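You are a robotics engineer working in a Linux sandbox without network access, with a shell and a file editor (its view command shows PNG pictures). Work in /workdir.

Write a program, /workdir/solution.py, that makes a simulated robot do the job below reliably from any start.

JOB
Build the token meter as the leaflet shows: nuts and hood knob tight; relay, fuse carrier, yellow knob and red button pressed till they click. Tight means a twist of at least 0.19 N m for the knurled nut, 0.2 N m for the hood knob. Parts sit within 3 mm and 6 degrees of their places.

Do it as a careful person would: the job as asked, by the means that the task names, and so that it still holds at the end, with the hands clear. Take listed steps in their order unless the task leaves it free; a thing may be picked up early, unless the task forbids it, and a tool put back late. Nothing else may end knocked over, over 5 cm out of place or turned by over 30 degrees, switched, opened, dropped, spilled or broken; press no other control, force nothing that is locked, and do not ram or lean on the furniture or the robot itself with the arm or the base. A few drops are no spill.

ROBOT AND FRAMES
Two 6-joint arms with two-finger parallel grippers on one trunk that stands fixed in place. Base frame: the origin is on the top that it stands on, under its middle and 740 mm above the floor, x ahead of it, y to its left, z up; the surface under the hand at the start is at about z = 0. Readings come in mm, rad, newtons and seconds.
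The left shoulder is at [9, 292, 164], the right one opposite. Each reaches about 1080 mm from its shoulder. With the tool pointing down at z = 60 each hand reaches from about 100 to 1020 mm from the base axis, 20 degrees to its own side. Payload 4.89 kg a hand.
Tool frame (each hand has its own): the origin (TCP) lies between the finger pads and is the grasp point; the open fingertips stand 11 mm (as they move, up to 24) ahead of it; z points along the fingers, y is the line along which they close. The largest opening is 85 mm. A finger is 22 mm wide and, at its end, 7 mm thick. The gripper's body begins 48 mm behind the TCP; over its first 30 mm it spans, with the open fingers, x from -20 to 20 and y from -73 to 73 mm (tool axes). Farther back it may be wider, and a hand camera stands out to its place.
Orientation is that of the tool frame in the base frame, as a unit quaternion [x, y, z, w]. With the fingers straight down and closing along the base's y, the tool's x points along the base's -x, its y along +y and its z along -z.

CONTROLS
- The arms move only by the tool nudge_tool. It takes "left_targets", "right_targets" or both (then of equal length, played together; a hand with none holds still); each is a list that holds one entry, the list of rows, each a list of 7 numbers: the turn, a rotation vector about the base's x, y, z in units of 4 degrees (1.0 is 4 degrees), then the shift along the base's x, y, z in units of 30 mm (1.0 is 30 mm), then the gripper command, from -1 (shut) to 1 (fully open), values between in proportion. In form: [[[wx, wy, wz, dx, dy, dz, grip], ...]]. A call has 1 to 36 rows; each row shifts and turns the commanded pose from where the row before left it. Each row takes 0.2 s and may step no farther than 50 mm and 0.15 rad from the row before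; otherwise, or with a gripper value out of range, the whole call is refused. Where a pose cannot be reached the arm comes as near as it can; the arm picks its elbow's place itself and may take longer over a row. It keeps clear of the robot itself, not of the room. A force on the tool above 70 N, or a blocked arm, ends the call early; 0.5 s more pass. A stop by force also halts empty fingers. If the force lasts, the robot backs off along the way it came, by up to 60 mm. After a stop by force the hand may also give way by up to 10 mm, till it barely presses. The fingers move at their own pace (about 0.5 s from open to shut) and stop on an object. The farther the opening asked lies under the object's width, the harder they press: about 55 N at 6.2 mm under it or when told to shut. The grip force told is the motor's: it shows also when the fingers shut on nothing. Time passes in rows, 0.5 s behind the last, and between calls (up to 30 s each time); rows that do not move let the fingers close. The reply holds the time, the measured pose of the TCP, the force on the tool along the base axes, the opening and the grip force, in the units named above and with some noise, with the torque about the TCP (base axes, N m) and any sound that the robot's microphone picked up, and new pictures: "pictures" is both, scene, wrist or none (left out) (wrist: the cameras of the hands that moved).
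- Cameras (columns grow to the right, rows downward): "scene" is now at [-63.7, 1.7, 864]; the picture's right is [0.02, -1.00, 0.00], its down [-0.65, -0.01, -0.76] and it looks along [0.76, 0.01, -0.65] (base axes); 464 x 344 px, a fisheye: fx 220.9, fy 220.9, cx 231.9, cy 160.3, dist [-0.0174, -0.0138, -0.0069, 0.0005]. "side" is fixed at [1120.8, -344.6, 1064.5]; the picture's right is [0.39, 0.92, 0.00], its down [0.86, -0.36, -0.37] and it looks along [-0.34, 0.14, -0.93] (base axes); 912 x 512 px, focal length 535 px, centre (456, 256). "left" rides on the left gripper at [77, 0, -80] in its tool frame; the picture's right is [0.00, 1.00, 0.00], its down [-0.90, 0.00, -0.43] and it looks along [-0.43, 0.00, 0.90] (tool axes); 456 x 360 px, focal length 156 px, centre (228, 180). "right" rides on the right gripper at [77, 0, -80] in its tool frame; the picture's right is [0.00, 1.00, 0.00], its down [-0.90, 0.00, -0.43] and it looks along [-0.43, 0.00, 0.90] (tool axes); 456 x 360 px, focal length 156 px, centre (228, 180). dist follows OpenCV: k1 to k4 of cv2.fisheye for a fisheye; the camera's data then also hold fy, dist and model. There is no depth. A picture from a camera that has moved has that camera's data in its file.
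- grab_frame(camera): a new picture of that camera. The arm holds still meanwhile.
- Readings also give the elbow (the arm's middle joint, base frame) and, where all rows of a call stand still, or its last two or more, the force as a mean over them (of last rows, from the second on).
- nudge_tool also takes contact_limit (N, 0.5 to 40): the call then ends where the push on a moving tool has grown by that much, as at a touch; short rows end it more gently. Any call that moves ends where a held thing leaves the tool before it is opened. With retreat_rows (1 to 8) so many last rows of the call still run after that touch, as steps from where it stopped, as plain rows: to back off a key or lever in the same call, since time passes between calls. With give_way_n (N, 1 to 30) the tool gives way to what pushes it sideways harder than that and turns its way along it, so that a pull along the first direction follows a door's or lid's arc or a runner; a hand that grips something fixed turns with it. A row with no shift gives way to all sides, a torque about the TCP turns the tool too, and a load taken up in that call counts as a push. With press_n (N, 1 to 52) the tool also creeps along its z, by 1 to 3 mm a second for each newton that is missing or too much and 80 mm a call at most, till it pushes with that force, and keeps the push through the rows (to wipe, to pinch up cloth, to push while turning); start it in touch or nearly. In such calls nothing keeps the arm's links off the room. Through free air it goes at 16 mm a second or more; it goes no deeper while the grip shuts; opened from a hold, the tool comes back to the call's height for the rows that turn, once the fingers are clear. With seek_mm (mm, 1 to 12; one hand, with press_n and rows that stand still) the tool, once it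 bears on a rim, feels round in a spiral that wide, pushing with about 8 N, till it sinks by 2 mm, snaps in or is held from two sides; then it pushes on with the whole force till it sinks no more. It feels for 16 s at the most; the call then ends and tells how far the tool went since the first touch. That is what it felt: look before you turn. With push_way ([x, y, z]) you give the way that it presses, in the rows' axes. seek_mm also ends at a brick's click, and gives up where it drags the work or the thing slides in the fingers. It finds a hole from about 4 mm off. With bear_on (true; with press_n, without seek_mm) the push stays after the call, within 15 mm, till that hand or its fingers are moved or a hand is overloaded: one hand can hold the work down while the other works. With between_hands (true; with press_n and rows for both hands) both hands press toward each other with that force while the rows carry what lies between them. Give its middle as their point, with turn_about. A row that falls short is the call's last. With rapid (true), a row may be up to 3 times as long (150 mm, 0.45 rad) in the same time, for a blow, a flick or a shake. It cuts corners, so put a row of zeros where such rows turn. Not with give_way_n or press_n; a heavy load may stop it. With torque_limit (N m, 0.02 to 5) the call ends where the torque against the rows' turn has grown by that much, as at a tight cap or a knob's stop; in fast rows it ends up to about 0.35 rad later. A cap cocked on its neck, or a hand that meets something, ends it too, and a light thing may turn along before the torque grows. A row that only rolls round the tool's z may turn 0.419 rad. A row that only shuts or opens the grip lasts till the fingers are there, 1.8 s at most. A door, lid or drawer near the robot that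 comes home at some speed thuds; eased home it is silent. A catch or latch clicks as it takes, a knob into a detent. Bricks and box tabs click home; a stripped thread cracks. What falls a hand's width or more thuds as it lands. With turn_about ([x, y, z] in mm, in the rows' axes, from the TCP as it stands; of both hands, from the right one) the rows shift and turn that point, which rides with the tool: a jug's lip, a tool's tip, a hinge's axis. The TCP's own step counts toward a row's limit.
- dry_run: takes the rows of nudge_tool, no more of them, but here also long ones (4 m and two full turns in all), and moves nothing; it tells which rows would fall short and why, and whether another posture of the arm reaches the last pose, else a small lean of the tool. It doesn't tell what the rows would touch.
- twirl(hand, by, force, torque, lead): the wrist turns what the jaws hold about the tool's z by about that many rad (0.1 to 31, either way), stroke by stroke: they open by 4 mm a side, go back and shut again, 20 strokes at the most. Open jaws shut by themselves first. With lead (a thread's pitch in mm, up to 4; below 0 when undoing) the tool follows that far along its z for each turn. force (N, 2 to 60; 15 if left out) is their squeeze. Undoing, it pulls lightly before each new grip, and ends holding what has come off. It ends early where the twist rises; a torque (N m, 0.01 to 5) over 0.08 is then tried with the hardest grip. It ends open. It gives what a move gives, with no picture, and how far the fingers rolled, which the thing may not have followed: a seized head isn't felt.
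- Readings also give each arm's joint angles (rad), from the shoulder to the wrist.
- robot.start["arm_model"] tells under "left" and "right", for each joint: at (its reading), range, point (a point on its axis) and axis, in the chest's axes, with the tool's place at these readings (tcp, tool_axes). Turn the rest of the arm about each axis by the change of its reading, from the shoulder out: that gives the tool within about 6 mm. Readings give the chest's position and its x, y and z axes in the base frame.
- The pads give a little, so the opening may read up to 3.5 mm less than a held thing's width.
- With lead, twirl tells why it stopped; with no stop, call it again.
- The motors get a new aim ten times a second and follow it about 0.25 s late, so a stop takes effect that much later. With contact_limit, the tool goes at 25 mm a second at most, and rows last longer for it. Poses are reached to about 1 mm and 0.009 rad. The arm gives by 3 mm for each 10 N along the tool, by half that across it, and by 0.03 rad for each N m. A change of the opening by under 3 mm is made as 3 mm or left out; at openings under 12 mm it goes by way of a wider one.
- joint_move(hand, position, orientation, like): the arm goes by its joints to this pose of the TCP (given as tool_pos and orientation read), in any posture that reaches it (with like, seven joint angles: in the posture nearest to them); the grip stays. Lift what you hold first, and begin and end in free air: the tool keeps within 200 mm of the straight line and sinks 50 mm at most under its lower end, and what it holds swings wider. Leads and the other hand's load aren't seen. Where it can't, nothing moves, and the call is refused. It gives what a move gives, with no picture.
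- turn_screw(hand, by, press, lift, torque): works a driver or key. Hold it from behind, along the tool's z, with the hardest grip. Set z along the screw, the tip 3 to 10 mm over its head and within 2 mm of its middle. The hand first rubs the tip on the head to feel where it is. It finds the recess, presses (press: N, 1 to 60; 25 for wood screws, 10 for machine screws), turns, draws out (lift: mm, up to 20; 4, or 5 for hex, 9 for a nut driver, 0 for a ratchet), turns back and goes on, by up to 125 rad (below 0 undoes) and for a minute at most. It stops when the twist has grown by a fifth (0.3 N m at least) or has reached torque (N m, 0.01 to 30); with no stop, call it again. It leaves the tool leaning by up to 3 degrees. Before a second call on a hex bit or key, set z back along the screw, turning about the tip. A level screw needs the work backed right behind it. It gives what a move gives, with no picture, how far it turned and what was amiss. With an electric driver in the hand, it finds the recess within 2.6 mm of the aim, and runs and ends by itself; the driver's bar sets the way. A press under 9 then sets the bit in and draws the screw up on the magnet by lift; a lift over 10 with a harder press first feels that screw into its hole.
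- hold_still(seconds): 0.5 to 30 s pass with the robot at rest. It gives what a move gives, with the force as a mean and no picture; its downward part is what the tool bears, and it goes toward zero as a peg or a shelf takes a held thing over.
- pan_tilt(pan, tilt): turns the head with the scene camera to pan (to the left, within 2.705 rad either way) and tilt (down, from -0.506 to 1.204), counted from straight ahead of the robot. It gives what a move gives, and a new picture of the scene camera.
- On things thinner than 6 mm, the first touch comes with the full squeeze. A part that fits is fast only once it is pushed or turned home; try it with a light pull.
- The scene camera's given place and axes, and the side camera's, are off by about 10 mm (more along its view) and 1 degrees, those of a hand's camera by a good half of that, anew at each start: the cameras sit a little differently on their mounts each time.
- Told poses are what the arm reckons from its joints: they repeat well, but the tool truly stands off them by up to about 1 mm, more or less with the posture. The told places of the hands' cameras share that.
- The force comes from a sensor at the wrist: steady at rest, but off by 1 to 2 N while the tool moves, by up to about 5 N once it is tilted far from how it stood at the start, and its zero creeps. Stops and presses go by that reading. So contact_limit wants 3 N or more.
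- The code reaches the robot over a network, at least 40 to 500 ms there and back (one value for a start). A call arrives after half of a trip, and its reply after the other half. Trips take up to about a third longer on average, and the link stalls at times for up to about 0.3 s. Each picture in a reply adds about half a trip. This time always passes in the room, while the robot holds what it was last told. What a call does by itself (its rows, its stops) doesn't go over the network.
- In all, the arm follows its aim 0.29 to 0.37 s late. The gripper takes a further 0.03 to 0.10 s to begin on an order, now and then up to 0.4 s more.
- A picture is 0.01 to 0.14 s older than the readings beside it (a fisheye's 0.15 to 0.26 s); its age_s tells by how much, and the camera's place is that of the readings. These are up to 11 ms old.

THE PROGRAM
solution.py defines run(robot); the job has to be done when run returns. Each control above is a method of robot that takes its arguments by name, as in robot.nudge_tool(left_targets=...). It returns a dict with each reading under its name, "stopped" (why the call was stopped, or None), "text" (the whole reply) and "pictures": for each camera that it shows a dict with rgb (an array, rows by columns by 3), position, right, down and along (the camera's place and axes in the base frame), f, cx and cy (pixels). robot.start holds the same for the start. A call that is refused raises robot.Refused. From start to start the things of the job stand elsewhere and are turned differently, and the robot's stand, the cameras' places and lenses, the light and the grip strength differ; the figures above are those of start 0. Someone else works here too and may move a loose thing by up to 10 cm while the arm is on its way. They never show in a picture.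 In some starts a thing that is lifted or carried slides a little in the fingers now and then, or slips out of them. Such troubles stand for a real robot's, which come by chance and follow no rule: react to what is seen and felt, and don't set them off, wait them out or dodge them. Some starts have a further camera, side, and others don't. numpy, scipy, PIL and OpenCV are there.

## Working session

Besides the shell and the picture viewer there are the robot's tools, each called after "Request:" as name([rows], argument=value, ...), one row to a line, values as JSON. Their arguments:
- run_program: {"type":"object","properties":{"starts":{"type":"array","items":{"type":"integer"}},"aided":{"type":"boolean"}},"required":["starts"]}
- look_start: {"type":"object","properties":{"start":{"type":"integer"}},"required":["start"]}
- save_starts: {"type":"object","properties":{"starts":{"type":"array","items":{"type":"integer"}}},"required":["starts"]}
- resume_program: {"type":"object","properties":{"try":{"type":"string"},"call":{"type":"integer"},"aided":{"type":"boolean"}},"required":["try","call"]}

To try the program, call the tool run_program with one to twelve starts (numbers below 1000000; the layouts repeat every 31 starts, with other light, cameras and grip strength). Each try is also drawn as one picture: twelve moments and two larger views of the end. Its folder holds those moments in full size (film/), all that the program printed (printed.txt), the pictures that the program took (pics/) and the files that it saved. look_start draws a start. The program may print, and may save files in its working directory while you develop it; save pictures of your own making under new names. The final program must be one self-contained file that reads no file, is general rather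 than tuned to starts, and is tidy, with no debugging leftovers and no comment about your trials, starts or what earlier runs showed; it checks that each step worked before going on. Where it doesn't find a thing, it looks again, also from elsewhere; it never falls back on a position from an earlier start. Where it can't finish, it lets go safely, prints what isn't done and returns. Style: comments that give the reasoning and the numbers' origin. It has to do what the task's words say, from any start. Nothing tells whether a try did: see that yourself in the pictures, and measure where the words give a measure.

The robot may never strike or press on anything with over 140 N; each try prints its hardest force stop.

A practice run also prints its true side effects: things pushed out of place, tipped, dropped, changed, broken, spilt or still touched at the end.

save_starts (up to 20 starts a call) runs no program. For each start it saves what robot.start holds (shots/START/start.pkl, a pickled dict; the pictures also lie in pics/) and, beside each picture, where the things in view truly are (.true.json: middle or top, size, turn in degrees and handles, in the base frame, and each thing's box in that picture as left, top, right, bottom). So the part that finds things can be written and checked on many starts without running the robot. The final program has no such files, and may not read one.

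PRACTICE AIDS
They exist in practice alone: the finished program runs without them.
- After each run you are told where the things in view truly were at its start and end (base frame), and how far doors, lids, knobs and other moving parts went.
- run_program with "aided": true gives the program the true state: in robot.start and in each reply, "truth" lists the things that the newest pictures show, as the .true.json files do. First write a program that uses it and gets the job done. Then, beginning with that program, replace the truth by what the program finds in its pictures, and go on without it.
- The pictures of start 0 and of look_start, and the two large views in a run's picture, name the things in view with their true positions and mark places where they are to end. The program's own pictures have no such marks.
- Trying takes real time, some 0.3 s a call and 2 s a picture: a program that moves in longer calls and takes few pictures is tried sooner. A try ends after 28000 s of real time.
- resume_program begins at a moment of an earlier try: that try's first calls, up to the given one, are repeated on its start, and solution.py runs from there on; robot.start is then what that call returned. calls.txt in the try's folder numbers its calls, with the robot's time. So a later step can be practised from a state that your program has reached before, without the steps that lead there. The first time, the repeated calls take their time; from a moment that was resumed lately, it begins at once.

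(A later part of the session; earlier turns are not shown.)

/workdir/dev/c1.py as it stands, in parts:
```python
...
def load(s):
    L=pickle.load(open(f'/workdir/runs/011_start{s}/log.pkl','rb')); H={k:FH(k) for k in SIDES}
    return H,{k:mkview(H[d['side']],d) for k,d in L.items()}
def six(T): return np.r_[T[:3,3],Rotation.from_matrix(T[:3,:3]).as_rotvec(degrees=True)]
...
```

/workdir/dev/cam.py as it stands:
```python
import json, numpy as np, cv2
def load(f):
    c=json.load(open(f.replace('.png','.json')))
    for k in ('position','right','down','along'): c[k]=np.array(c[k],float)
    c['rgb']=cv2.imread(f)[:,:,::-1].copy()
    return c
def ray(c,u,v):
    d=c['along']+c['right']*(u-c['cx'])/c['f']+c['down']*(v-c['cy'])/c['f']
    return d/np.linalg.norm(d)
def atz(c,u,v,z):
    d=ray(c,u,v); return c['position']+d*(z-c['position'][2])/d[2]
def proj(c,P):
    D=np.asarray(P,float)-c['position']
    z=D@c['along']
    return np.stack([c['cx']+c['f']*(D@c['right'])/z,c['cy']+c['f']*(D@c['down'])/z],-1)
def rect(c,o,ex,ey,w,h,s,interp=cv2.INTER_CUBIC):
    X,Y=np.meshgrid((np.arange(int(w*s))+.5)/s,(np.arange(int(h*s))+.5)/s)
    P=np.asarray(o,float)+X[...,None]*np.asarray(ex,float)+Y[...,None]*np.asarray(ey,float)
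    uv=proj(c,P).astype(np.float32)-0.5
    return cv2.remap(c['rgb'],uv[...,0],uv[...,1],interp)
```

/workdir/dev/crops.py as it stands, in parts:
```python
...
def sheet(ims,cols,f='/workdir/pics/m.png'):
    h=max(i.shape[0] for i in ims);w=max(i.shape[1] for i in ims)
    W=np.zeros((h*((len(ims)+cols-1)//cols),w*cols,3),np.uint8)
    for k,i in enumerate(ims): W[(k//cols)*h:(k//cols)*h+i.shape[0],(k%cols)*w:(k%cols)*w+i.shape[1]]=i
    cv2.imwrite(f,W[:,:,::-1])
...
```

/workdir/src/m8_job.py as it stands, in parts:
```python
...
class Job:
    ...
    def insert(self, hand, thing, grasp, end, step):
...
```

```bash
cd /workdir && cat src/m5_grasps.py src/m6_hand.py src/m7_bench.py
```

```text
# ---------------------------------------------------------------- choosing grasps

SIDES = ('right', 'left')
LEANS = sorted(range(-55, 56, 5), key=abs)
PLAY = 10.0   # how much wider than a part the fingers open to pass it


@dataclass(eq=False)
class Grasp:
    """A hand's tool pose in the frame of the part that it holds."""
    side: str
    tool: np.ndarray
    width: float
    lean: float

    @property
    def gap(self):
        return min(self.width + PLAY, 85.0)

    def load(self, kind):
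        return [(inv(self.tool), kind.bulk)]


def tool_for(grip, yaw, lean):
    """The tool pose for a grip, leaning about the closing line so that the pads stay flat."""
    a = math.radians(abs(lean))
    # The pad's end has cut corners; this is how far they hang below a point 8 mm up the pad.
    hang = max(8 * math.cos(a) + 8 * math.sin(a), 5 * math.cos(a) + 11 * math.sin(a))
    return (flat(grip.x, grip.y, yaw + (90 if grip.axis == 'x' else 0), grip.tips + hang)
            @ turn('y', lean) @ DOWN @ shift(z=8 - fingertip(grip.width)))


def upright(T):
    return T[2, 2] > 0.7


def extent(kind, T):
    """The lowest and highest corner of the box round a part in the pose T."""
    x, y, z = kind.size
    corners = apply(T, list(itertools.product((-x / 2, x / 2), (-y / 2, y / 2), (0, z))))
    return corners.min(0), corners.max(0)


def resting(kind, T):
    """The part turned as in T, with its middle over the origin and its underside at z = 0."""
    low, high = extent(kind, T)
    return shift(*(-(low + high)[:2] / 2), -low[2]) @ T


def stance(kind, T):
    """Splits a resting part's pose into a level frame under its middle and the pose in that."""
    level_axis = T[:3, 0] if abs(T[2, 2]) > 0.7 else T[:3, 2]
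    heading = turn('z', math.degrees(math.atan2(level_axis[1], level_axis[0])))
    rest = resting(kind, inv(heading) @ T)
    return T @ inv(rest), rest


def grasps_on(kind, rest, leans, sides=SIDES, grips=None):
    """Grasps from above on a part that rests so, the most upright first."""
    yaws = (0, 180)
    if upright(rest):
        grips = grips or kind.grips
    else:
        x, y, z = 2 * extent(kind, rest)[1] * (1, 1, 0.5)
        grips = grips or [Grip(axis, width, max(2, z - 16)) for axis, width in (('y', y), ('x', x))]
    if kind.turns == ROUND and abs(rest[2, 2]) > 0.7:
        yaws = ROUND
    return [Grasp(side, inv(rest) @ tool_for(grip, yaw, lean), grip.width, lean)
            for lean in leans for side in sides for grip in grips for yaw in yaws
            if grip.width < 81]


def grasp_clearance(kind, grasp, poses, room):
    """For each pose of the part, the least room while the hand comes down to this grasp."""
    hand = Solids([(np.eye(4), finger_boxes(grasp.gap) + HAND_BOXES)])
    passes = Solids([(np.eye(4), kind.bulk)]).distance_to_solids(hand, grasp.tool[None])[0] > 0.5
    tools = np.reshape(poses, (-1, 4, 4)) @ grasp.tool
    least = np.where(passes & (hand.lowest(tools) > 1), np.inf, -1)
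    for height in (0, 20, 40):
        left = least > 0
        if left.any():
            there = clearance(grasp.side, shift(z=height) @ tools[left], grasp.gap, room)
            least[left] = np.minimum(least[left], there)
    return least


def workable(kind, grasp, poses, room, need=CLEAR):
    return grasp_clearance(kind, grasp, poses, room) > need


def fitting_choices(kind, place, room):
    """Grasps that can put a part in its place, each with the pose in which the part then ends."""
    # Only the hood has play enough to go on from a leaning hand, or from the far arm.
    grasps = (grasps_on(kind, np.eye(4), (0, -10, 10, -20, 20, -30, 30)) if kind is HOOD
              else grasps_on(kind, np.eye(4), (0,), ['right'], kind.grips[:1]))
    for grasp in grasps:
        if kind.turns == ROUND:
            ends = [place @ tool_for(kind.grips[0], 0, 0) @ inv(grasp.tool)]
        else:
            ends = [place @ turn('z', yaw) for yaw in kind.turns]
        for end in ends:
            tools = [shift(z=z) @ end @ grasp.tool for z in (0, 90)]
            if (clearance(grasp.side, tools, grasp.width, room) > 2 * CLEAR).all():
                yield grasp, end
                break


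def righting_choices(kind, rest, sides):
    """Grasps that lean by about 45 degrees, each with the rest a quarter turn nearer upright."""
    x, y, z = 2 * extent(kind, rest)[1] * (1, 1, 0.5)
    quarter = -90 if rest[0, 2] > 0.7 else 90
    after = resting(kind, turn('y', quarter) @ rest)
    # A little toward the end that comes up, so that the fingers end clear of the mat.
    grip = Grip('y', y, max(2, z / 2 - 10), math.copysign(x / 8, -quarter))
    for lean, side, (yaw, sign) in itertools.product((45, 52, 38), sides, ((0, 1), (180, -1))):
        tool = tool_for(grip, yaw, sign * math.copysign(lean, -quarter))
        if y + PLAY < 85:
            yield Grasp(side, inv(rest) @ tool, y, lean), after


def free_spots(kind, rest, room, near):
    """Poses in which the part would rest on open mat, the nearest first."""
    places = sorted(itertools.product(range(580, 960, 30), range(-640, 260, 30)),
                    key=lambda at: math.dist(at, near))
    spots = np.array([flat(x, y, yaw) for x, y in places for yaw in range(0, 360, 30)]) @ rest
    return spots[room.distance_to_solids(Solids([(np.eye(4), kind.bulk)]), spots) > 22]


class Transfers:
    """Plans how a part gets to its place.

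    A part that lies on its side, or where no fitting grasp reaches it, is first set down on a
    spot from which the rest can be done.
    """

    def __init__(self, thing, fits, room):
        self.kind, self.start, self.fits, self.room = thing.kind, thing.pose, fits, room
        self.near = (thing.pose[:2, 3] + 2 * fits[0][1][:2, 3]) / 3
        self.spots, self.destinations = {}, {}

    def moves(self, rest, leans, sides):
        """Grasps on the part as it rests, each with the rest in which it can set the part down."""
        plain = [(grasp, rest) for grasp in grasps_on(self.kind, rest, leans, sides)]
        return plain if upright(rest) else [*righting_choices(self.kind, rest, sides), *plain]

    def onward(self, rest, stops):
        """Grasps from which the part reaches its place with that many more stops on the mat."""
        if stops:
            return (grasp for grasp, after in self.moves(rest, (0, -20, 20), ['right'])
                    if self.destination(grasp, after, stops - 1) is not None)
        return (grasp for grasp, _ in self.fits if upright(rest))

    def destination(self, grasp, rest, stops):
        """The nearest spot that this grasp can serve and an onward grasp can take from."""
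        key = (grasp.side, grasp.tool.tobytes(), rest.tobytes(), stops)
        if key not in self.destinations:
            self.destinations[key] = next(self.handovers(grasp, rest, stops), None)
        return self.destinations[key]

    def handovers(self, grasp, rest, stops):
        if next(self.onward(rest, stops), None) is None:
            return
        if rest.tobytes() not in self.spots:
            self.spots[rest.tobytes()] = free_spots(self.kind, rest, self.room, self.near)
        spots = self.spots[rest.tobytes()]
        for chunk in np.array_split(spots, len(spots) // 200 + 1):
            # With room to spare, since the part will not end exactly on the spot.
            chunk = chunk[workable(self.kind, grasp, chunk, self.room, 2 * CLEAR)]
            for second in self.onward(rest, stops) if len(chunk) else ():
                yield from chunk[workable(self.kind, second, chunk, self.room, 3 * CLEAR)]

    def options(self):
        """Next transfers, the best first: a grasp, where it leads, and whether that is the place."""
        rest = stance(self.kind, self.start)[1]
        for grasp, end in self.fits:
            if upright(rest) and workable(self.kind, grasp, self.start, self.room)[0]:
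                yield grasp, end, True
        moves = self.moves(rest, LEANS, SIDES)
        room_left = [grasp_clearance(self.kind, grasp, self.start, self.room)[0]
                     for grasp, _ in moves]
        for needs in ((3 * CLEAR, CLEAR), (0.5,)):
            for stops, need in itertools.product(range(3), needs):
                for (grasp, after), left in zip(moves, room_left):
                    spot = self.destination(grasp, after, stops) if left > need else None
                    if spot is not None:
                        yield grasp, spot, False


# ---------------------------------------------------------------- one hand

class Hand:
    """Moves one arm and keeps its last readings."""

    def __init__(self, robot, side):
        self.robot, self.side = robot, side
        self.opening = 85.0
        self.mount = np.eye(4)   # how the camera truly sits, seen from where it is told to be
        self.load = []
        self.read(robot.start, halted=True)

    def read(self, reply, halted=False):
        self.reply = reply
        axes = Rotation.from_quat(reply[f'{self.side}_orientation']).as_matrix()
        self.tool = pose(reply[f'{self.side}_tool_pos'], axes)
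        self.gap = reply[f'{self.side}_finger_gap']
        self.force = np.array(reply[f'{self.side}_ft_force'])
        if halted:
            self.aim = self.tool
        return reply

    def send(self, tools, **options):
        """Runs through the poses, one row each. Returns why it stopped early, or None."""
        tools = list(tools)
        while tools:
            rows, last = [], self.aim
            for tool in tools[:36]:
                spin = Rotation.from_matrix(tool[:3, :3] @ last[:3, :3].T).as_rotvec(degrees=True)
                step = tool[:3, 3] - last[:3, 3]
                rows.append([*(spin / 4).tolist(), *(step / 30).tolist(), self.opening / 42.5 - 1])
                last = tool
            tools = tools[36:]
            now = {key: value for key, value in options.items() if key != 'pictures' or not tools}
            reply = self.robot.nudge_tool(**{f'{self.side}_targets': [rows]}, **now)
            self.aim = last
            self.read(reply, halted=bool(reply['stopped']) or 'press_n' in options)
            if reply['stopped']:
                return reply['stopped']
        return None

    def line(self, goal, stride):
        a, b = to_chart(self.side, self.aim), to_chart(self.side, goal)
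        return list(from_chart(steps_between(a, b, stride, 6)))

    def move(self, goal, stride=20, **options):
        return self.send(self.line(goal, stride), **options)

    def rise(self, height, stride=10, **options):
        return self.move(shift(z=height) @ self.aim, stride, **options)

    def lower(self, height, limit=5):
        """Goes straight down till the TCP is at that height or the hand feels a touch."""
        return self.rise(height - self.tool[2, 3], 2, contact_limit=limit)

    def grip(self, opening):
        self.opening = min(max(opening, 0.0), 85.0)
        self.send([self.aim] * 2)

    def settle(self, goal, stride=8):
        """Goes to the goal and makes up for the miss. The joints step by about 1 mm at the tool."""
        self.move(goal, stride)
        for _ in range(3):
            if np.hypot(*(goal - self.tool)[:2, 3]) < 0.55 and apart(self.tool, goal)[1] < 0.6:
                break
            self.move(nudged(self.aim, 0.8 * change(self.tool, goal)))
        note('settle', _, (self.tool - goal)[:3, 3], apart(self.tool, goal)[1])  #D

    def travel(self, goal, room, **options):
        """Goes to the goal by a way that is clear of the room."""
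        corners = route(self.side, self.aim, goal, max(self.gap, self.opening), room, self.load)
        if corners is None:
            raise Trouble(f'the {self.side} hand has no free way to {goal[:3, 3].round()}')
        tools = []
        for a, b in zip(corners, corners[1:]):
            # The arm follows 0.3 s late and would cut a corner at which the rows do not wait.
            leg = list(from_chart(steps_between(a, b, 25 if self.load else 35, 6)))
            tools += leg + leg[-1:]
        stopped = self.send(tools, **options)
        if stopped:
            raise Trouble(f'the {self.side} hand was stopped on its way: {stopped}')

    def look(self, goal, room):
        self.travel(goal, room, pictures='wrist')
        return View(self)


# ---------------------------------------------------------------- what stands where

def as_seen(view, step, T):
    """The pose that looks to the view as T would look to its camera moved by that step."""
    return view.camera @ inv(nudged(view.camera, step)) @ T


def calibrate_on_fingers(hand, views):
    """Finds how the camera sits on the hand from where it sees the pads."""
    def fit(mount, spread, reaches):
        hand.mount = mount
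        step, share = align(lambda x: [(v, pad_edges(v.gap), as_seen(v, x, v.tool), ())
                                         for v in views], spread, reaches)
        return share, nudged(mount, step)

    starts = itertools.product(range(-12, 13, 4), range(-12, 13, 4), range(-18, 19, 9))
    rough = max((fit(shift(*start), (8, 8, 12, 0.1, 0.1, 0.1), (6, 4, 2)) for start in starts),
                key=lambda found: found[0])
    share, hand.mount = fit(rough[1], (8, 8, 12, 0.6, 0.6, 0.6), (2, 1.5, 1.5))
    note('mount', hand.side, six(hand.mount), share)  #D


class Bench:
    """The leaflet, the plate and the parts, as they were last seen."""

    def __init__(self):
        self.leaflet = self.plate = None
        self.things = []

    def room(self, *without):
        return Solids([(t.pose, t.kind.bulk) for t in (self.leaflet, *self.things)
                       if t not in without])

    def screens(self, view, thing):
        """What may hide the thing in that view."""
        near = [t for t in self.things if t is not thing and t.kind.size[2] > 0
                and apart(t.pose, thing.pose)[0] < 60 + max(t.kind.size) + max(thing.kind.size)]
        return [(view.tool, view.fingers), *((t.pose, t.kind.shape) for t in near)]

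    def refine(self, thing, views, reaches=(6, 4, 3, 2, 1.5, 1.5)):
        """Fits a part that rests on the mat. Returns its pose and the share of its edges found."""
        level, rest = stance(thing.kind, thing.pose)
        level = flat(*level[:2, 3], yaw_of(level))
        screens = [self.screens(view, thing) for view in views]
        x, share = align(lambda x: [(view, thing.kind.shape, level @ flat(*x) @ rest, hiding)
                                    for view, hiding in zip(views, screens)], (5, 5, 5, 0.3), reaches)
        note('refine', thing.kind.name, x, share)  #D
        return level @ flat(*x) @ rest, share

    def refine_meter(self, view):
        """Fits the plate with all that is on it as one body.

        The arm's reckoning is off by up to 1 mm, differently in each posture, so the meter is
        measured anew from where the hand is to work.
        """
        fitted = [t for t in self.things if t.fitted]
        guides = [t for t in fitted if t.kind in (PLATE, HOOD)]
        screens = [self.screens(view, t) for t in guides]
        plate = self.plate.pose

        def moved(x, T):
            return plate @ flat(*x) @ inv(plate) @ T

        x, share = align(lambda x: [(view, t.kind.shape, moved(x, t.pose), hiding)
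                                    for t, hiding in zip(guides, screens)],
                         (1, 1, 0.3, 0.1), (4, 2.5, 1.5, 1.5))
        for t in fitted:
            t.pose = moved(x, t.pose)
        note('meter', x, share, six(self.plate.pose))  #D
        return share
```

```bash
cd /workdir && cat src/m8_job.py dev/aided.py dev/hooks.py build.py dev/lib.py dev/c1.py dev/c2.py dev/sv.py
```

```text
# ---------------------------------------------------------------- the job

PARKED = {'left': shift(500, 450, 380) @ DOWN, 'right': shift(560, -600, 340) @ DOWN}
CAMERA = shift(77, 0, -80)


def overlooks(point, height, headings=(0, 40, -40, 180)):
    """Tool poses from which the camera sees the point from about that high, the steepest first."""
    for lean, heading in itertools.product((0, 10, 20, 30, 40), headings):
        back = height * math.tan(math.radians(7 + lean))
        yield (flat(*point[:2], heading) @ shift(-back, 0, height) @ turn('y', -lean) @ DOWN
               @ inv(CAMERA))


class Job:
    def __init__(self, robot):
        self.robot = robot
        self.hands = {side: Hand(robot, side) for side in SIDES}
        self.bench = Bench()

    def use(self, side):
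        """That hand, once the other one is out of its way."""
        for other in self.hands.values():
            if other.side != side and apart(other.aim, PARKED[other.side])[0] > 5:
                other.travel(PARKED[other.side], self.bench.room())
        return self.hands[side]

    def look(self, hand, tools, *without):
        """Takes a picture from the first of these poses that has room."""
        room = self.bench.room(*without)
        for tool in tools:
            if clearance(hand.side, tool, hand.opening, room, hand.load)[0] > 2 * CLEAR:
                return hand.look(tool, room)
        raise Trouble(f'the {hand.side} hand has no room for a look')

    def close_look(self, hand, tool):
        """Looks at what lies between the fingers of that pose, as squarely as there is room for."""
        return self.look(hand, (tool @ shift(-aside, 0, -back) for back in (50, 75, 100, 140)
                                for aside in (65, 40, 20, 0)))

    def pick(self, thing, grasp):
        hand, bench, kind = self.use(grasp.side), self.bench, thing.kind
        hand.opening = 85.0
        first = self.close_look(hand, thing.pose @ grasp.tool)
        keep('close', first, kind=kind.name, pose=thing.pose)  #D
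        thing.pose, share = bench.refine(thing, [first])
        if share < 0.3:
            raise Trouble(f'the {kind.name} is not where it was')
        hand.opening = min(grasp.gap + 20, 85)
        second = hand.look(shift(z=40) @ thing.pose @ grasp.tool, bench.room())
        keep('above', second, kind=kind.name, pose=thing.pose)  #D
        thing.pose, share = bench.refine(thing, [first, second], (3, 2, 1.5, 1.5))
        goal = thing.pose @ grasp.tool
        hand.opening = grasp.gap
        hand.settle(shift(z=40) @ goal)
        if hand.lower(goal[2, 3]) and hand.tool[2, 3] > goal[2, 3] + 1.5:
            hand.rise(40)
            raise Trouble(f'the fingers met something over the {kind.name}')
        hand.grip(grasp.width - 8)
        if not -4.5 < hand.gap - grasp.width < 2:
            hand.grip(grasp.gap)
            hand.rise(40)
            raise Trouble(f'the fingers closed to {hand.gap} mm on the {kind.name}')
        held = inv(hand.tool) @ thing.pose
        note('held', six(grasp.tool @ held))  #D
        # The pads square and centre the part across their faces.
        wanted = inv(grasp.tool)
        wanted[[0, 2], 3] = held[[0, 2], 3]
        hand.load = [(wanted, kind.bulk)]
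        hand.rise(40, 5)
        return hand

    def look_at_load(self, hand, thing, tool):
        """Carries the part over that pose and measures how it sits in the fingers."""
        view = self.look(hand, (shift(z=z) @ tool for z in range(12, 120, 8)), thing)
        held = hand.load[0][0]
        centre = view.tool @ shift(z=fingertip(view.gap) - 8)
        x, share = align(lambda x: [(view, thing.kind.shape, nudged(centre, x) @ inv(centre)
                                     @ view.tool @ held, [(view.tool, view.fingers)])],
                         (2, 0.3, 2, 0.3, 2, 0.3), (6, 4, 3, 2, 1.5, 1.5))
        note('in hand', thing.kind.name, x, share)  #D
        down = view.tool[2, :3] * -1
        y, share2 = align(lambda x: [(view, thing.kind.shape, shift(z=-x[0]) @ view.tool @ held, [(view.tool, view.fingers)])], (3,), (8, 6, 4, 3, 2, 1.5, 1.5))
        note('   sunk', y, share2)  #D
        if y[0] > 1.5:
            hand.load = [(inv(view.tool) @ shift(z=-y[0]) @ view.tool @ held, thing.kind.bulk)]
        thing.pose = view.tool @ hand.load[0][0]
        keep('held', view, kind=thing.kind.name, pose=thing.pose, nominal=view.tool @ held)  #D
        return view

    def release(self, hand, thing, width, height=40):
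        thing.pose = hand.tool @ hand.load[0][0]
        hand.grip(width + 7)
        hand.load = []
        hand.rise(height, 5)

    def set_down(self, hand, thing, grasp, spot):
        self.look_at_load(hand, thing, spot @ grasp.tool)
        goal = spot @ inv(hand.load[0][0])
        hand.lower(goal[2, 3] - 3, 4)
        note('set down', hand.tool[2, 3] - goal[2, 3])  #D
        self.release(hand, thing, grasp.width)
        thing.pose = shift(*(thing.pose - spot)[:2, 3]) @ spot

    def insert(self, hand, thing, grasp, end, step):
        bench = self.bench
        place = inv(bench.plate.pose) @ end
        view = self.look_at_load(hand, thing, shift(z=step.entry) @ end @ grasp.tool)
        if thing.kind is not HOOD:
            bench.refine_meter(view)
        goal = bench.plate.pose @ place @ inv(hand.load[0][0])
        hand.settle(shift(z=step.entry + 4) @ goal, 5)
        hand.lower(goal[2, 3] - 4)
        note('lowered', (hand.tool - goal)[:3, 3])  #D
        if hand.tool[2, 3] - goal[2, 3] > step.engaged + 1.5:
            hand.send([hand.aim] * 3, press_n=8, seek_mm=3)
            note('sought', (hand.tool - goal)[:3, 3], apart(hand.tool, goal)[1])  #D
            hand.move(pose(hand.tool[:3, 3] + (0, 0, 1), goal[:3, :3]))
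            hand.lower(goal[2, 3] - 4)
            note('lowered again', (hand.tool - goal)[:3, 3])  #D
        if step.finish == 'click':
            hand.send([hand.aim] * 10, press_n=50)
            note('pressed', (hand.tool - goal)[:3, 3])  #D
            hand.rise(hand.force[2] / 3, 3)
            note('eased', (hand.tool - goal)[:3, 3])  #D
        if step.finish == 'screw':
            for _ in range(4):
                hand.read(self.robot.twirl(hand=hand.side, by=25, force=20, torque=0.3, lead=1.0), True)
                note('twirled', (hand.tool - goal)[:3, 3])  #D
                if hand.reply['stopped']:
                    break
        self.release(hand, thing, grasp.width, max(40, 95 - hand.tool[2, 3]))
        thing.pose, thing.fitted = bench.plate.pose @ place, True
        hand.opening = 85.0
        view = self.close_look(hand, goal)
        if thing.kind is not HOOD:
            bench.refine_meter(view)
        T, screens = thing.pose, bench.screens(view, thing)
        x, share = align(lambda x: [(view, thing.kind.shape, nudged(T, x), screens)],
                         (2, 2, 0.1, 0.1, 0.1, 2), (4, 3, 2, 1.5, 1.5))
        thing.pose = nudged(T, x)
        note('fitted', thing.kind.name, x, share, [(t['centre'], t['yaw'], t['tilt']) for t in self.robot.truth if TK.get(t['name']) is thing.kind])  #D
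        keep('fitted', view, kind=thing.kind.name, pose=thing.pose, plate=bench.plate.pose)  #D

    def do(self, step):
        bench = self.bench
        thing = next(t for t in bench.things if t.kind is step.kind and not t.fitted)
        fits = list(fitting_choices(step.kind, bench.plate.pose @ step.place,
                                    bench.room(*bench.things)))
        for _ in range(6):
            try:
                grasp, end, final = next(Transfers(thing, fits, bench.room(thing)).options())
                note('plan', thing.kind.name, grasp.side, grasp.lean, grasp.width, final, six(thing.pose), six(end))  #D
                hand = self.use(grasp.side)
                hand.opening = 85.0
                view = self.look(hand, overlooks(thing.pose[:3, 3], 260))
                keep('high', view, kind=thing.kind.name, pose=thing.pose)  #D
                if self.update(view):
                    continue
                self.pick(thing, grasp)
                if final:
                    return self.insert(hand, thing, grasp, end, step)
                self.set_down(hand, thing, grasp, end)
            except Trouble as trouble:
                note('TROUBLE', trouble)  #D
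                if hand.load:
                    raise
        raise Trouble('too many tries')
TK={'cash cup':CUP,'fuse carrier':FUSE,'gauge rail':RAIL,'hood knob':HOOD_KNOB,'knurled nut':NUT,'meter hood':HOOD,'minutes knob':MINUTES_KNOB,'relay':RELAY,'return button':BUTTON,'round magnet':MAGNET,'timer board':BOARD,'token track':TRACK,'track cover':COVER,'transformer':TRANSFORMER}
KINDS_BY_NAME={k.name:k for k in [*TK.values(),PLATE,LEAFLET]}
def _update(self, view):
    changed=False
    for t in self.robot.truth or []:
        k=TK.get(t['name'])
        if k is None: continue
        c=np.array(t['centre']); mid=lambda th: apply(th.pose,(0,0,k.size[2]/2))
        same=[th for th in self.bench.things if th.kind is k]
        th=min(same,key=lambda th:np.linalg.norm(mid(th)-c))
        if np.linalg.norm(mid(th)-c)>3 and not th.fitted:
            note('MOVED',t,mid(th)); changed=True
            th.pose=flat(c[0],c[1],t['yaw'])@(resting(k,turn('y',-90)) if t['tilt']>45 else np.eye(4))
    return changed
Job.update=_update
def dump(job,k):
    st=dict(k=k,calls=CALLS[0],things=[(t.kind.name,t.pose,t.fitted) for t in job.bench.things],leaflet=job.bench.leaflet.pose,hands={s:(h.mount,h.aim,h.opening) for s,h in job.hands.items()})
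    with open('state.pkl','ab') as f: pickle.dump(st,f)
def restore(job,st):
    b=job.bench; b.things=[Thing(KINDS_BY_NAME[n],np.array(T),f) for n,T,f in st['things']]; b.plate=b.things[0]; b.leaflet=Thing(LEAFLET,np.array(st['leaflet']))
    for s,(m,a,o) in st['hands'].items(): h=job.hands[s]; h.mount,h.opening=np.array(m),o
    CALLS[0]=st['calls']; return st['k']
def run(robot):
    robot=Spy(robot); job=Job(robot); b=job.bench; k0=0
    if 'STATE' in globals(): k0=restore(job,STATE)
    else:
        key=tuple(round(x) for x in robot.start['right_tool_pos'][:2]); s,leaf,plate,W=WORLD[key]
        b.leaflet=Thing(LEAFLET,np.array(leaf)@LEAFLET_BOARD); b.plate=Thing(PLATE,np.array(plate),True)
        b.things=[b.plate]+[Thing(KINDS_BY_NAME[n],np.array(T)) for n,T in W]
        for h in job.hands.values():
            v=View(h); h.opening=40; h.rise(400-h.tool[2,3],30,pictures='wrist'); calibrate_on_fingers(h,[v,View(h)]); h.opening=85
        h=job.use('right'); pv=[job.look(h,overlooks(b.plate.pose[:3,3],z,(az,))) for az,z in((0,260),(90,190),(-90,190),(150,220))]
        P=b.plate.pose
        x,q=align(lambda x:[(v,PLATE.shape,as_seen(v,x[:6],P@flat(*x[6:])),[(v.tool,v.fingers)]) for v in pv],[2,2,2,.4,.4,.4,5,5,2],(4,3,2,1.5,1.5))
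        h.mount=nudged(h.mount,x[:6]); b.plate.pose=P@flat(*x[6:]); note('plate',x,q)
    for k in range(k0,globals().get('LAST',len(STEPS))):
        dump(job,k); note('STEP',k,STEPS[k].kind.name)
        try: job.do(STEPS[k])
        except Exception as e:
            note(traceback.format_exc()); print('step',k,repr(e)[:70])
            if 'left the tool' not in str(e): return
            h=[h for h in job.hands.values() if h.load][0]; h.load=[]; h.opening=85; at=h.tool[:3,3].copy(); h.rise(60)
            for z,az in ((260,(0,)),(190,(90,40,0)),(190,(-90,-40,0))):
                try:
                    v=job.look(h,overlooks(at,z,az)); keep('dropped',v,kind=STEPS[k].kind.name,pose=np.eye(4),truth=robot.truth)
                    note('DROPPED',at,[t for t in robot.truth if TK.get(t['name']) is STEPS[k].kind])
                except Trouble as e: note(e)
            th=next(t for t in b.things if t.kind is STEPS[k].kind and not t.fitted); th.fitted=True
            for t in robot.truth:
                if TK.get(t['name']) is th.kind: th.pose=flat(*t['centre'][:2],t['yaw'],t['foot_top_z'][0])
    dump(job,k+1)


# ---- DEV HOOKS
import pickle, time as _time, traceback, base64, zlib
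np.set_printoptions(precision=2, suppress=True, linewidth=200)
_LOG = []
CALLS = [0]
VIEWS = []
def note(*a):
    with open('log.txt', 'a') as f:
        print(f'[{CALLS[0]}]', *[round(float(x), 2) if isinstance(x, (float, np.floating)) else x for x in a], file=f)
def six(T): return np.r_[T[:3, 3], Rotation.from_matrix(T[:3, :3]).as_rotvec(degrees=True)]
def keep(tag, view, **more):
    ok, png = cv2.imencode('.png', view.rgb.astype(np.uint8))
    with open('views.pkl', 'ab') as f:
        pickle.dump(dict(tag=tag, call=CALLS[0], png=png, told=view.told, mount=view.hand.mount, tool=view.tool, gap=view.gap, side=view.hand.side, f=view.focal, **more), f)
class Spy:
    def __init__(self, robot): self._r = robot; self.start = robot.start; self.Refused = robot.Refused; self.truth = robot.start.get('truth')
    def __getattr__(self, name):
        fn = getattr(self._r, name)
        def call(**kw):
            r = fn(**kw); CALLS[0] += 1
            if r.get('truth'): self.truth = r['truth']
            side = kw.get('hand') or ('left' if 'left_targets' in kw else 'right')
            opts = {k: v for k, v in kw.items() if 'targets' not in k}
            rows = kw.get(side + '_targets')
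            with open('text.txt', 'a') as f: print(f'[{CALLS[0]}]', name, opts, r['text'], file=f)
            if side + '_tool_pos' in r:
                sounds = [l for l in r['text'].split('\n') if 'heard' in l or 'first touch' in l or 'rolled' in l]
                note('   ', name[:5], side[0], len(rows[0]) if rows else '', opts or '', 't', r['time_s'], r[side + '_tool_pos'], 'F', r[side + '_ft_force'], 'gap', r[side + '_finger_gap'], r[side + '_grip_force'], (r['stopped'] or '').split(': ',1)[-1].split(';')[0], sounds or '')
            return r
        return call
import glob,sys,re
mode=sys.argv[1]
src=''.join(open(f).read() for f in sorted(glob.glob('/workdir/src/m*.py')))
if mode=='final':
    src=''.join(l for l in src.splitlines(True) if not l.rstrip().endswith('#D'))
else:
    src+=open('/workdir/dev/hooks.py').read()
    for f in sys.argv[2:]: src+='\n'+open('/workdir/dev/'+f).read()
compile(src,'solution.py','exec')
open('/workdir/solution.py','w').write(src)
print(len(src.splitlines()),'lines')
import glob,pickle,time,sys
sys.path.insert(0,'/workdir/dev')
for f in sorted(glob.glob('/workdir/src/m*.py')): exec(compile(open(f).read(),f,'exec'))
from truth import things
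np.set_printoptions(precision=2,suppress=True,linewidth=170)
KIND={'cash cup':CUP,'fuse carrier':FUSE,'gauge rail':RAIL,'hood knob':HOOD_KNOB,'knurled nut':NUT,'meter hood':HOOD,'minutes knob':MINUTES_KNOB,'relay':RELAY,'return button':BUTTON,'round magnet':MAGNET,'timer board':BOARD,'token track':TRACK,'track cover':COVER,'transformer':TRANSFORMER}
PL=pickle.load(open('/workdir/dev/plates.pkl','rb'))
def true_world(s):
    s%=31; out=[];leaf=None
    for t in things(s):
        x,y,z=t['centre']
        if 'leaflet' in t['name']: leaf=flat(x,y,t['yaw']-90)@shift(98,0,0); continue
        k=KIND[t['name']]; T=flat(x,y,t['yaw'])
        if t['tilt']: T=T@resting(k,turn('y',-90))
        out.append(Thing(k,T))
    plate=flat(785,min((-150,-200,-250),key=lambda y:abs(y-PL[s][1])),90)
    return out,plate,leaf
from lib import *
from crops import sheet,gam
class FH:
    def __init__(s,side): s.side=side; s.mount=np.eye(4)
def mkview(h,d):
    h.reply={'pictures':{h.side:d}}; h.tool=d['tool']; h.gap=d['gap']; return View(h)
def load(s):
    L=pickle.load(open(f'/workdir/runs/011_start{s}/log.pkl','rb')); H={k:FH(k) for k in SIDES}
    return H,{k:mkview(H[d['side']],d) for k,d in L.items()}
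def six(T): return np.r_[T[:3,3],Rotation.from_matrix(T[:3,:3]).as_rotvec(degrees=True)]
def overlay(view,shape,T,screens=(),size=450,pad=10,g=0.7):
    P,uv,n=view.edge_points(shape,T,screens)
    if len(uv)==0: return np.zeros((size,size,3),np.uint8)
    off,st=edge_offsets(view.rgb,uv,n,1.5)
    lo=np.maximum(uv.min(0)-pad,0).astype(int);hi=np.minimum(uv.max(0)+pad,(456,360)).astype(int); s=size/max(hi-lo)
    im=gam(cv2.resize(view.rgb[lo[1]:hi[1],lo[0]:hi[0]].astype(np.uint8),None,fx=s,fy=s,interpolation=cv2.INTER_CUBIC),g).copy()
    for p,o,g in zip(uv,off,st):
        q=((p-lo)*s*16-8).astype(int)
        cv2.circle(im,tuple(q.tolist()),14,(255,0,255) if g<.25 else (0,255,0) if abs(o)<0.6 else (255,0,0),-1,cv2.LINE_AA,4)
    return im[:size,:size]
if __name__=='__main__':
  for s in range(12):
    H,V=load(s); h=H['right']; W,plate,leaf=true_world(s)
    def seen(view,x,T): c=view.camera; return c@inv(nudged(c,x))@T
    fv=[V['startright'],V['leaf']]
    t0=time.time()
    # coarse
    best=[]
    for c in itertools.product((-6,0,6),(-6,0,6),(-12,0,12)):
        h.mount=shift(*c)
        x,q=align(lambda x:[(v,pad_edges(v.gap),seen(v,x,v.tool),()) for v in fv],[8,8,12,.1,.1,.1],(6,4,2))
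        best.append((q,nudged(h.mount,x)))
    best.sort(key=lambda b:-b[0]); h.mount=best[0][1]
    x,q=align(lambda x:[(v,pad_edges(v.gap),seen(v,x,v.tool),()) for v in fv],[8,8,12,.6,.6,.6],(2,1.5,1.5)); h.mount=nudged(h.mount,x)
    print(s,'fing',six(h.mount),round(q,2),sum(b[0]>best[0][0]-.03 for b in best),round(time.time()-t0,1))
    pv=[V[f'P{k}'] for k in range(7)]
    # plate pose
    best=[]
    for dx,dy in itertools.product((-6,0,6),(-6,0,6)):
        p=shift(dx,dy)@plate
        x,q=align(lambda x:[(v,PLATE.shape,p@flat(*x),[(v.tool,v.fingers)]) for v in pv[:1]],[8,8,3],(6,4,2)); best.append((q,p@flat(*x)))
    plate=max(best,key=lambda b:b[0])[1]
    x,q=align(lambda x:[(v,PLATE.shape,seen(v,x[:6],plate@flat(*x[6:9])),[(v.tool,v.fingers)]) for v in pv],[8,8,12,.6,.6,.6,5,5,2],(4,3,2,1.5,1.5)); h.mount=nudged(h.mount,x[:6]); plate=plate@flat(*x[6:9])
    print(s,'plat',six(h.mount),round(q,2),six(plate),round(time.time()-t0,1))
    print('   per view',*[align(lambda x:[(v,PLATE.shape,plate@flat(*x),[(v.tool,v.fingers)])],[2,2,1,2],(1.5,1.5))[0] for v in pv])
from sv import *
def states(run):
    f=open(f'/workdir/runs/{run}/state.pkl','rb'); out=[]
    while True:
        try: out.append(pickle.load(f))
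        except EOFError: return out
if __name__=='__main__':
    V=[v for r in('012_start3','014_start3') for v in views(r)]
    S=states('012_start3')+states('014_start3')
    h=FH('right'); h.mount=V[0].hand.mount; P=flat(785.37,-149.8,89.97); use=[]
    for v in V:
        if v.d['side']=='right' and (v.d['tag']=='fitted' or v.d['tag']=='held' and v.d['pose'][2,3]>25 and abs(v.tool[0,3]-785)<60 and abs(v.tool[1,3]+150)<110):
            v.hand=h; st=[s for s in S if s['calls']<v.d['call']][-1]
            v.scr=[(v.tool,v.fingers),(v.d['pose'],KN[v.d['kind']].shape)]+[(T,KN[n].shape) for n,T,f in st['things'][1:] if f]; use.append(v)
    def per():
        R=[]
        for v in use:
            x,q=align(lambda x:[(v,PLATE.shape,P@flat(*x),v.scr)],[2,2,.3,.5],(2.5,1.5,1.5)); R.append(x); print(v.d['call'],v.d['tag'],x,round(q,2),len(v.edge_points(PLATE.shape,P,v.scr)[0]))
        print(np.mean(R,0),np.std(R,0))
    per()
    x,q=align(lambda x:[(v,PLATE.shape,as_seen(v,x[:6],P@flat(*x[6:])),v.scr) for v in use],[2,2,2,.4,.4,.4,5,5,2],(2,1.5,1.5)); print(six(h.mount),x,q)
    h.mount=nudged(h.mount,x[:6]); P=P@flat(*x[6:]); per()
    sheet([overlay(v,PLATE.shape,P,v.scr,640,4) for v in use[1::4]+use[2:7:4]],3)
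from c1 import *
KN={k.name:k for k in [*KIND.values(),PLATE,LEAFLET]}
def views(run):
    out=[]; f=open(f'/workdir/runs/{run}/views.pkl','rb')
    while True:
        try: d=pickle.load(f)
        except EOFError: break
        v=View.__new__(View); v.rgb=cv2.imdecode(d['png'],1).astype(np.float32); v.focal=d['f']; v.centre=np.array([228.,180.]); v.told=d['told']
        v.hand=FH(d['side']); v.hand.mount=d['mount']; v.tool=d['tool']; v.gap=d['gap']; v.fingers=hand_shape(v.gap); v.d=d; out.append(v)
    return out
if __name__=='__main__':
    ims=[]
    for r in sys.argv[2:]:
      for v in views(r):
        if v.d['tag'] in sys.argv[1].split(','):
            im=overlay(v,KN[v.d['kind']].shape,v.d['pose'],[(v.tool,v.fingers)],300,14).copy()
            cv2.putText(im,f"{v.d['call']} {v.d['tag']}",(2,12),0,.45,(255,255,0)); ims.append(im)
    sheet(ims,6)
```

```bash
cd /workdir && cat dev/crops.py dev/truth.py && python3 - <<'E'
import sys; sys.path.insert(0,'dev')
from c1 import *
H,V=load(3)
for k,v in V.items(): print(k,v.hand.side,six(v.tool),v.gap)
sheet([V[k].rgb.astype(np.uint8) for k in ['startright','startleft','leaf','R0','R1','R2','R3','L0','L1','L2','L3','P0']],4)
E
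```

```text
import sys,pickle; sys.path.insert(0,'/workdir/dev')
from cam import *
def crop(c,P,rad,out=360):
    # virtual camera turned toward P, rad mm half width
    P=np.asarray(P,float); a=P-c['position']; D=np.linalg.norm(a); a/=D
    r=np.cross(c['down'],a); r/=np.linalg.norm(r); d=np.cross(a,r)
    return rect(c,P-r*rad-d*rad,r,d,2*rad,2*rad,out/2/rad)[:out,:out]
def sheet(ims,cols,f='/workdir/pics/m.png'):
    h=max(i.shape[0] for i in ims);w=max(i.shape[1] for i in ims)
    W=np.zeros((h*((len(ims)+cols-1)//cols),w*cols,3),np.uint8)
    for k,i in enumerate(ims): W[(k//cols)*h:(k//cols)*h+i.shape[0],(k%cols)*w:(k%cols)*w+i.shape[1]]=i
    cv2.imwrite(f,W[:,:,::-1])
def gam(im,g=0.7): return (255*(im/255.)**g).astype(np.uint8)
from scipy.spatial.transform import Rotation as Rot
def fix(v,x):
    C=np.stack([v['right'],v['down'],v['along']],1); o=v['position']+C@np.asarray(x[:3]); C=C@Rot.from_rotvec(np.asarray(x[3:6])/100).as_matrix()
    return dict(v,position=o,right=C[:,0],down=C[:,1],along=C[:,2])
def top(c,centre,yaw,z,w,h,s,grid=10,g=0.75):
    a=np.radians(yaw); ex=np.array([np.cos(a),np.sin(a),0]); ey=np.array([-np.sin(a),np.cos(a),0])
    im=gam(rect(c,np.r_[centre[:2],z]-ex*w/2+ey*h/2,ex,-ey,w,h,s),g).copy()
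    for x in range(-int(w/2//grid)*grid,int(w/2)+1,grid):
        for y in range(-int(h/2//grid)*grid,int(h/2)+1,grid):
            cv2.circle(im,(int((x+w/2)*s),int((h/2-y)*s)),2 if (x%50==0 and y%50==0) else 1,(255,0,255),-1)
    return im
import json,glob
def things(s):
    T={}
    for f in sorted(glob.glob(f'/workdir/shots/{s}/pics/*.true.json')):
        for t in json.load(open(f))['things']: T[(t['name'],tuple(t['centre']))]=t
    return list(T.values())
startright right [ 502.9  -342.7   330.6     0.    179.89    0.  ] 85.1
startleft left [558.1  53.9 266.4   0.  180.    0. ] 85.1
fingerL left [479.6  330.3  399.7    0.   180.    -0.36] 40.3
leaf right [ 560.   -239.9   419.4     0.    180.     -0.18] 40.0
R0 right [ 716.9  -240.    249.9     0.    179.89    0.  ] 85.1
R1 right [ 898.7  -229.9   233.8     0.    170.24    0.  ] 85.1
R2 right [ 898.2  -540.2   234.4     0.    170.24    0.  ] 85.1
R3 right [ 690.7  -559.3   219.5    -0.   -179.89   -0.  ] 85.1
P0 right [ 837.9  -149.4   119.6    -0.   -179.89   -0.  ] 85.1
P1 right [ 785.2  -136.3   109.5  -127.38  127.02   -0.  ] 59.9
P2 right [ 785.4  -163.    109.3   127.28  127.28    0.18] 30.1
P3 right [ 735.4  -129.2   119.6   177.11  -31.47    0.18] 85.1
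P4 right [ 784.5  -102.    179.1   127.38 -127.02    0.  ] 60.5
P5 right [ 784.6  -192.4   179.5  -127.11 -127.29    0.18] 30.4
P6 right [ 829.   -146.9   179.8     0.18 -179.77    0.18] 85.1
L0 left [690.3 170.2 219.8   0.  180.    0. ] 85.1
L1 left [897.7  240.6  234.1    0.   170.13   0.  ] 85.1
L2 left [839.7   18.   251.4   28.02 158.    -4.89] 85.1
L3 left [ 771.1  -138.7   181.     55.01  151.     -9.79] 85.1
```

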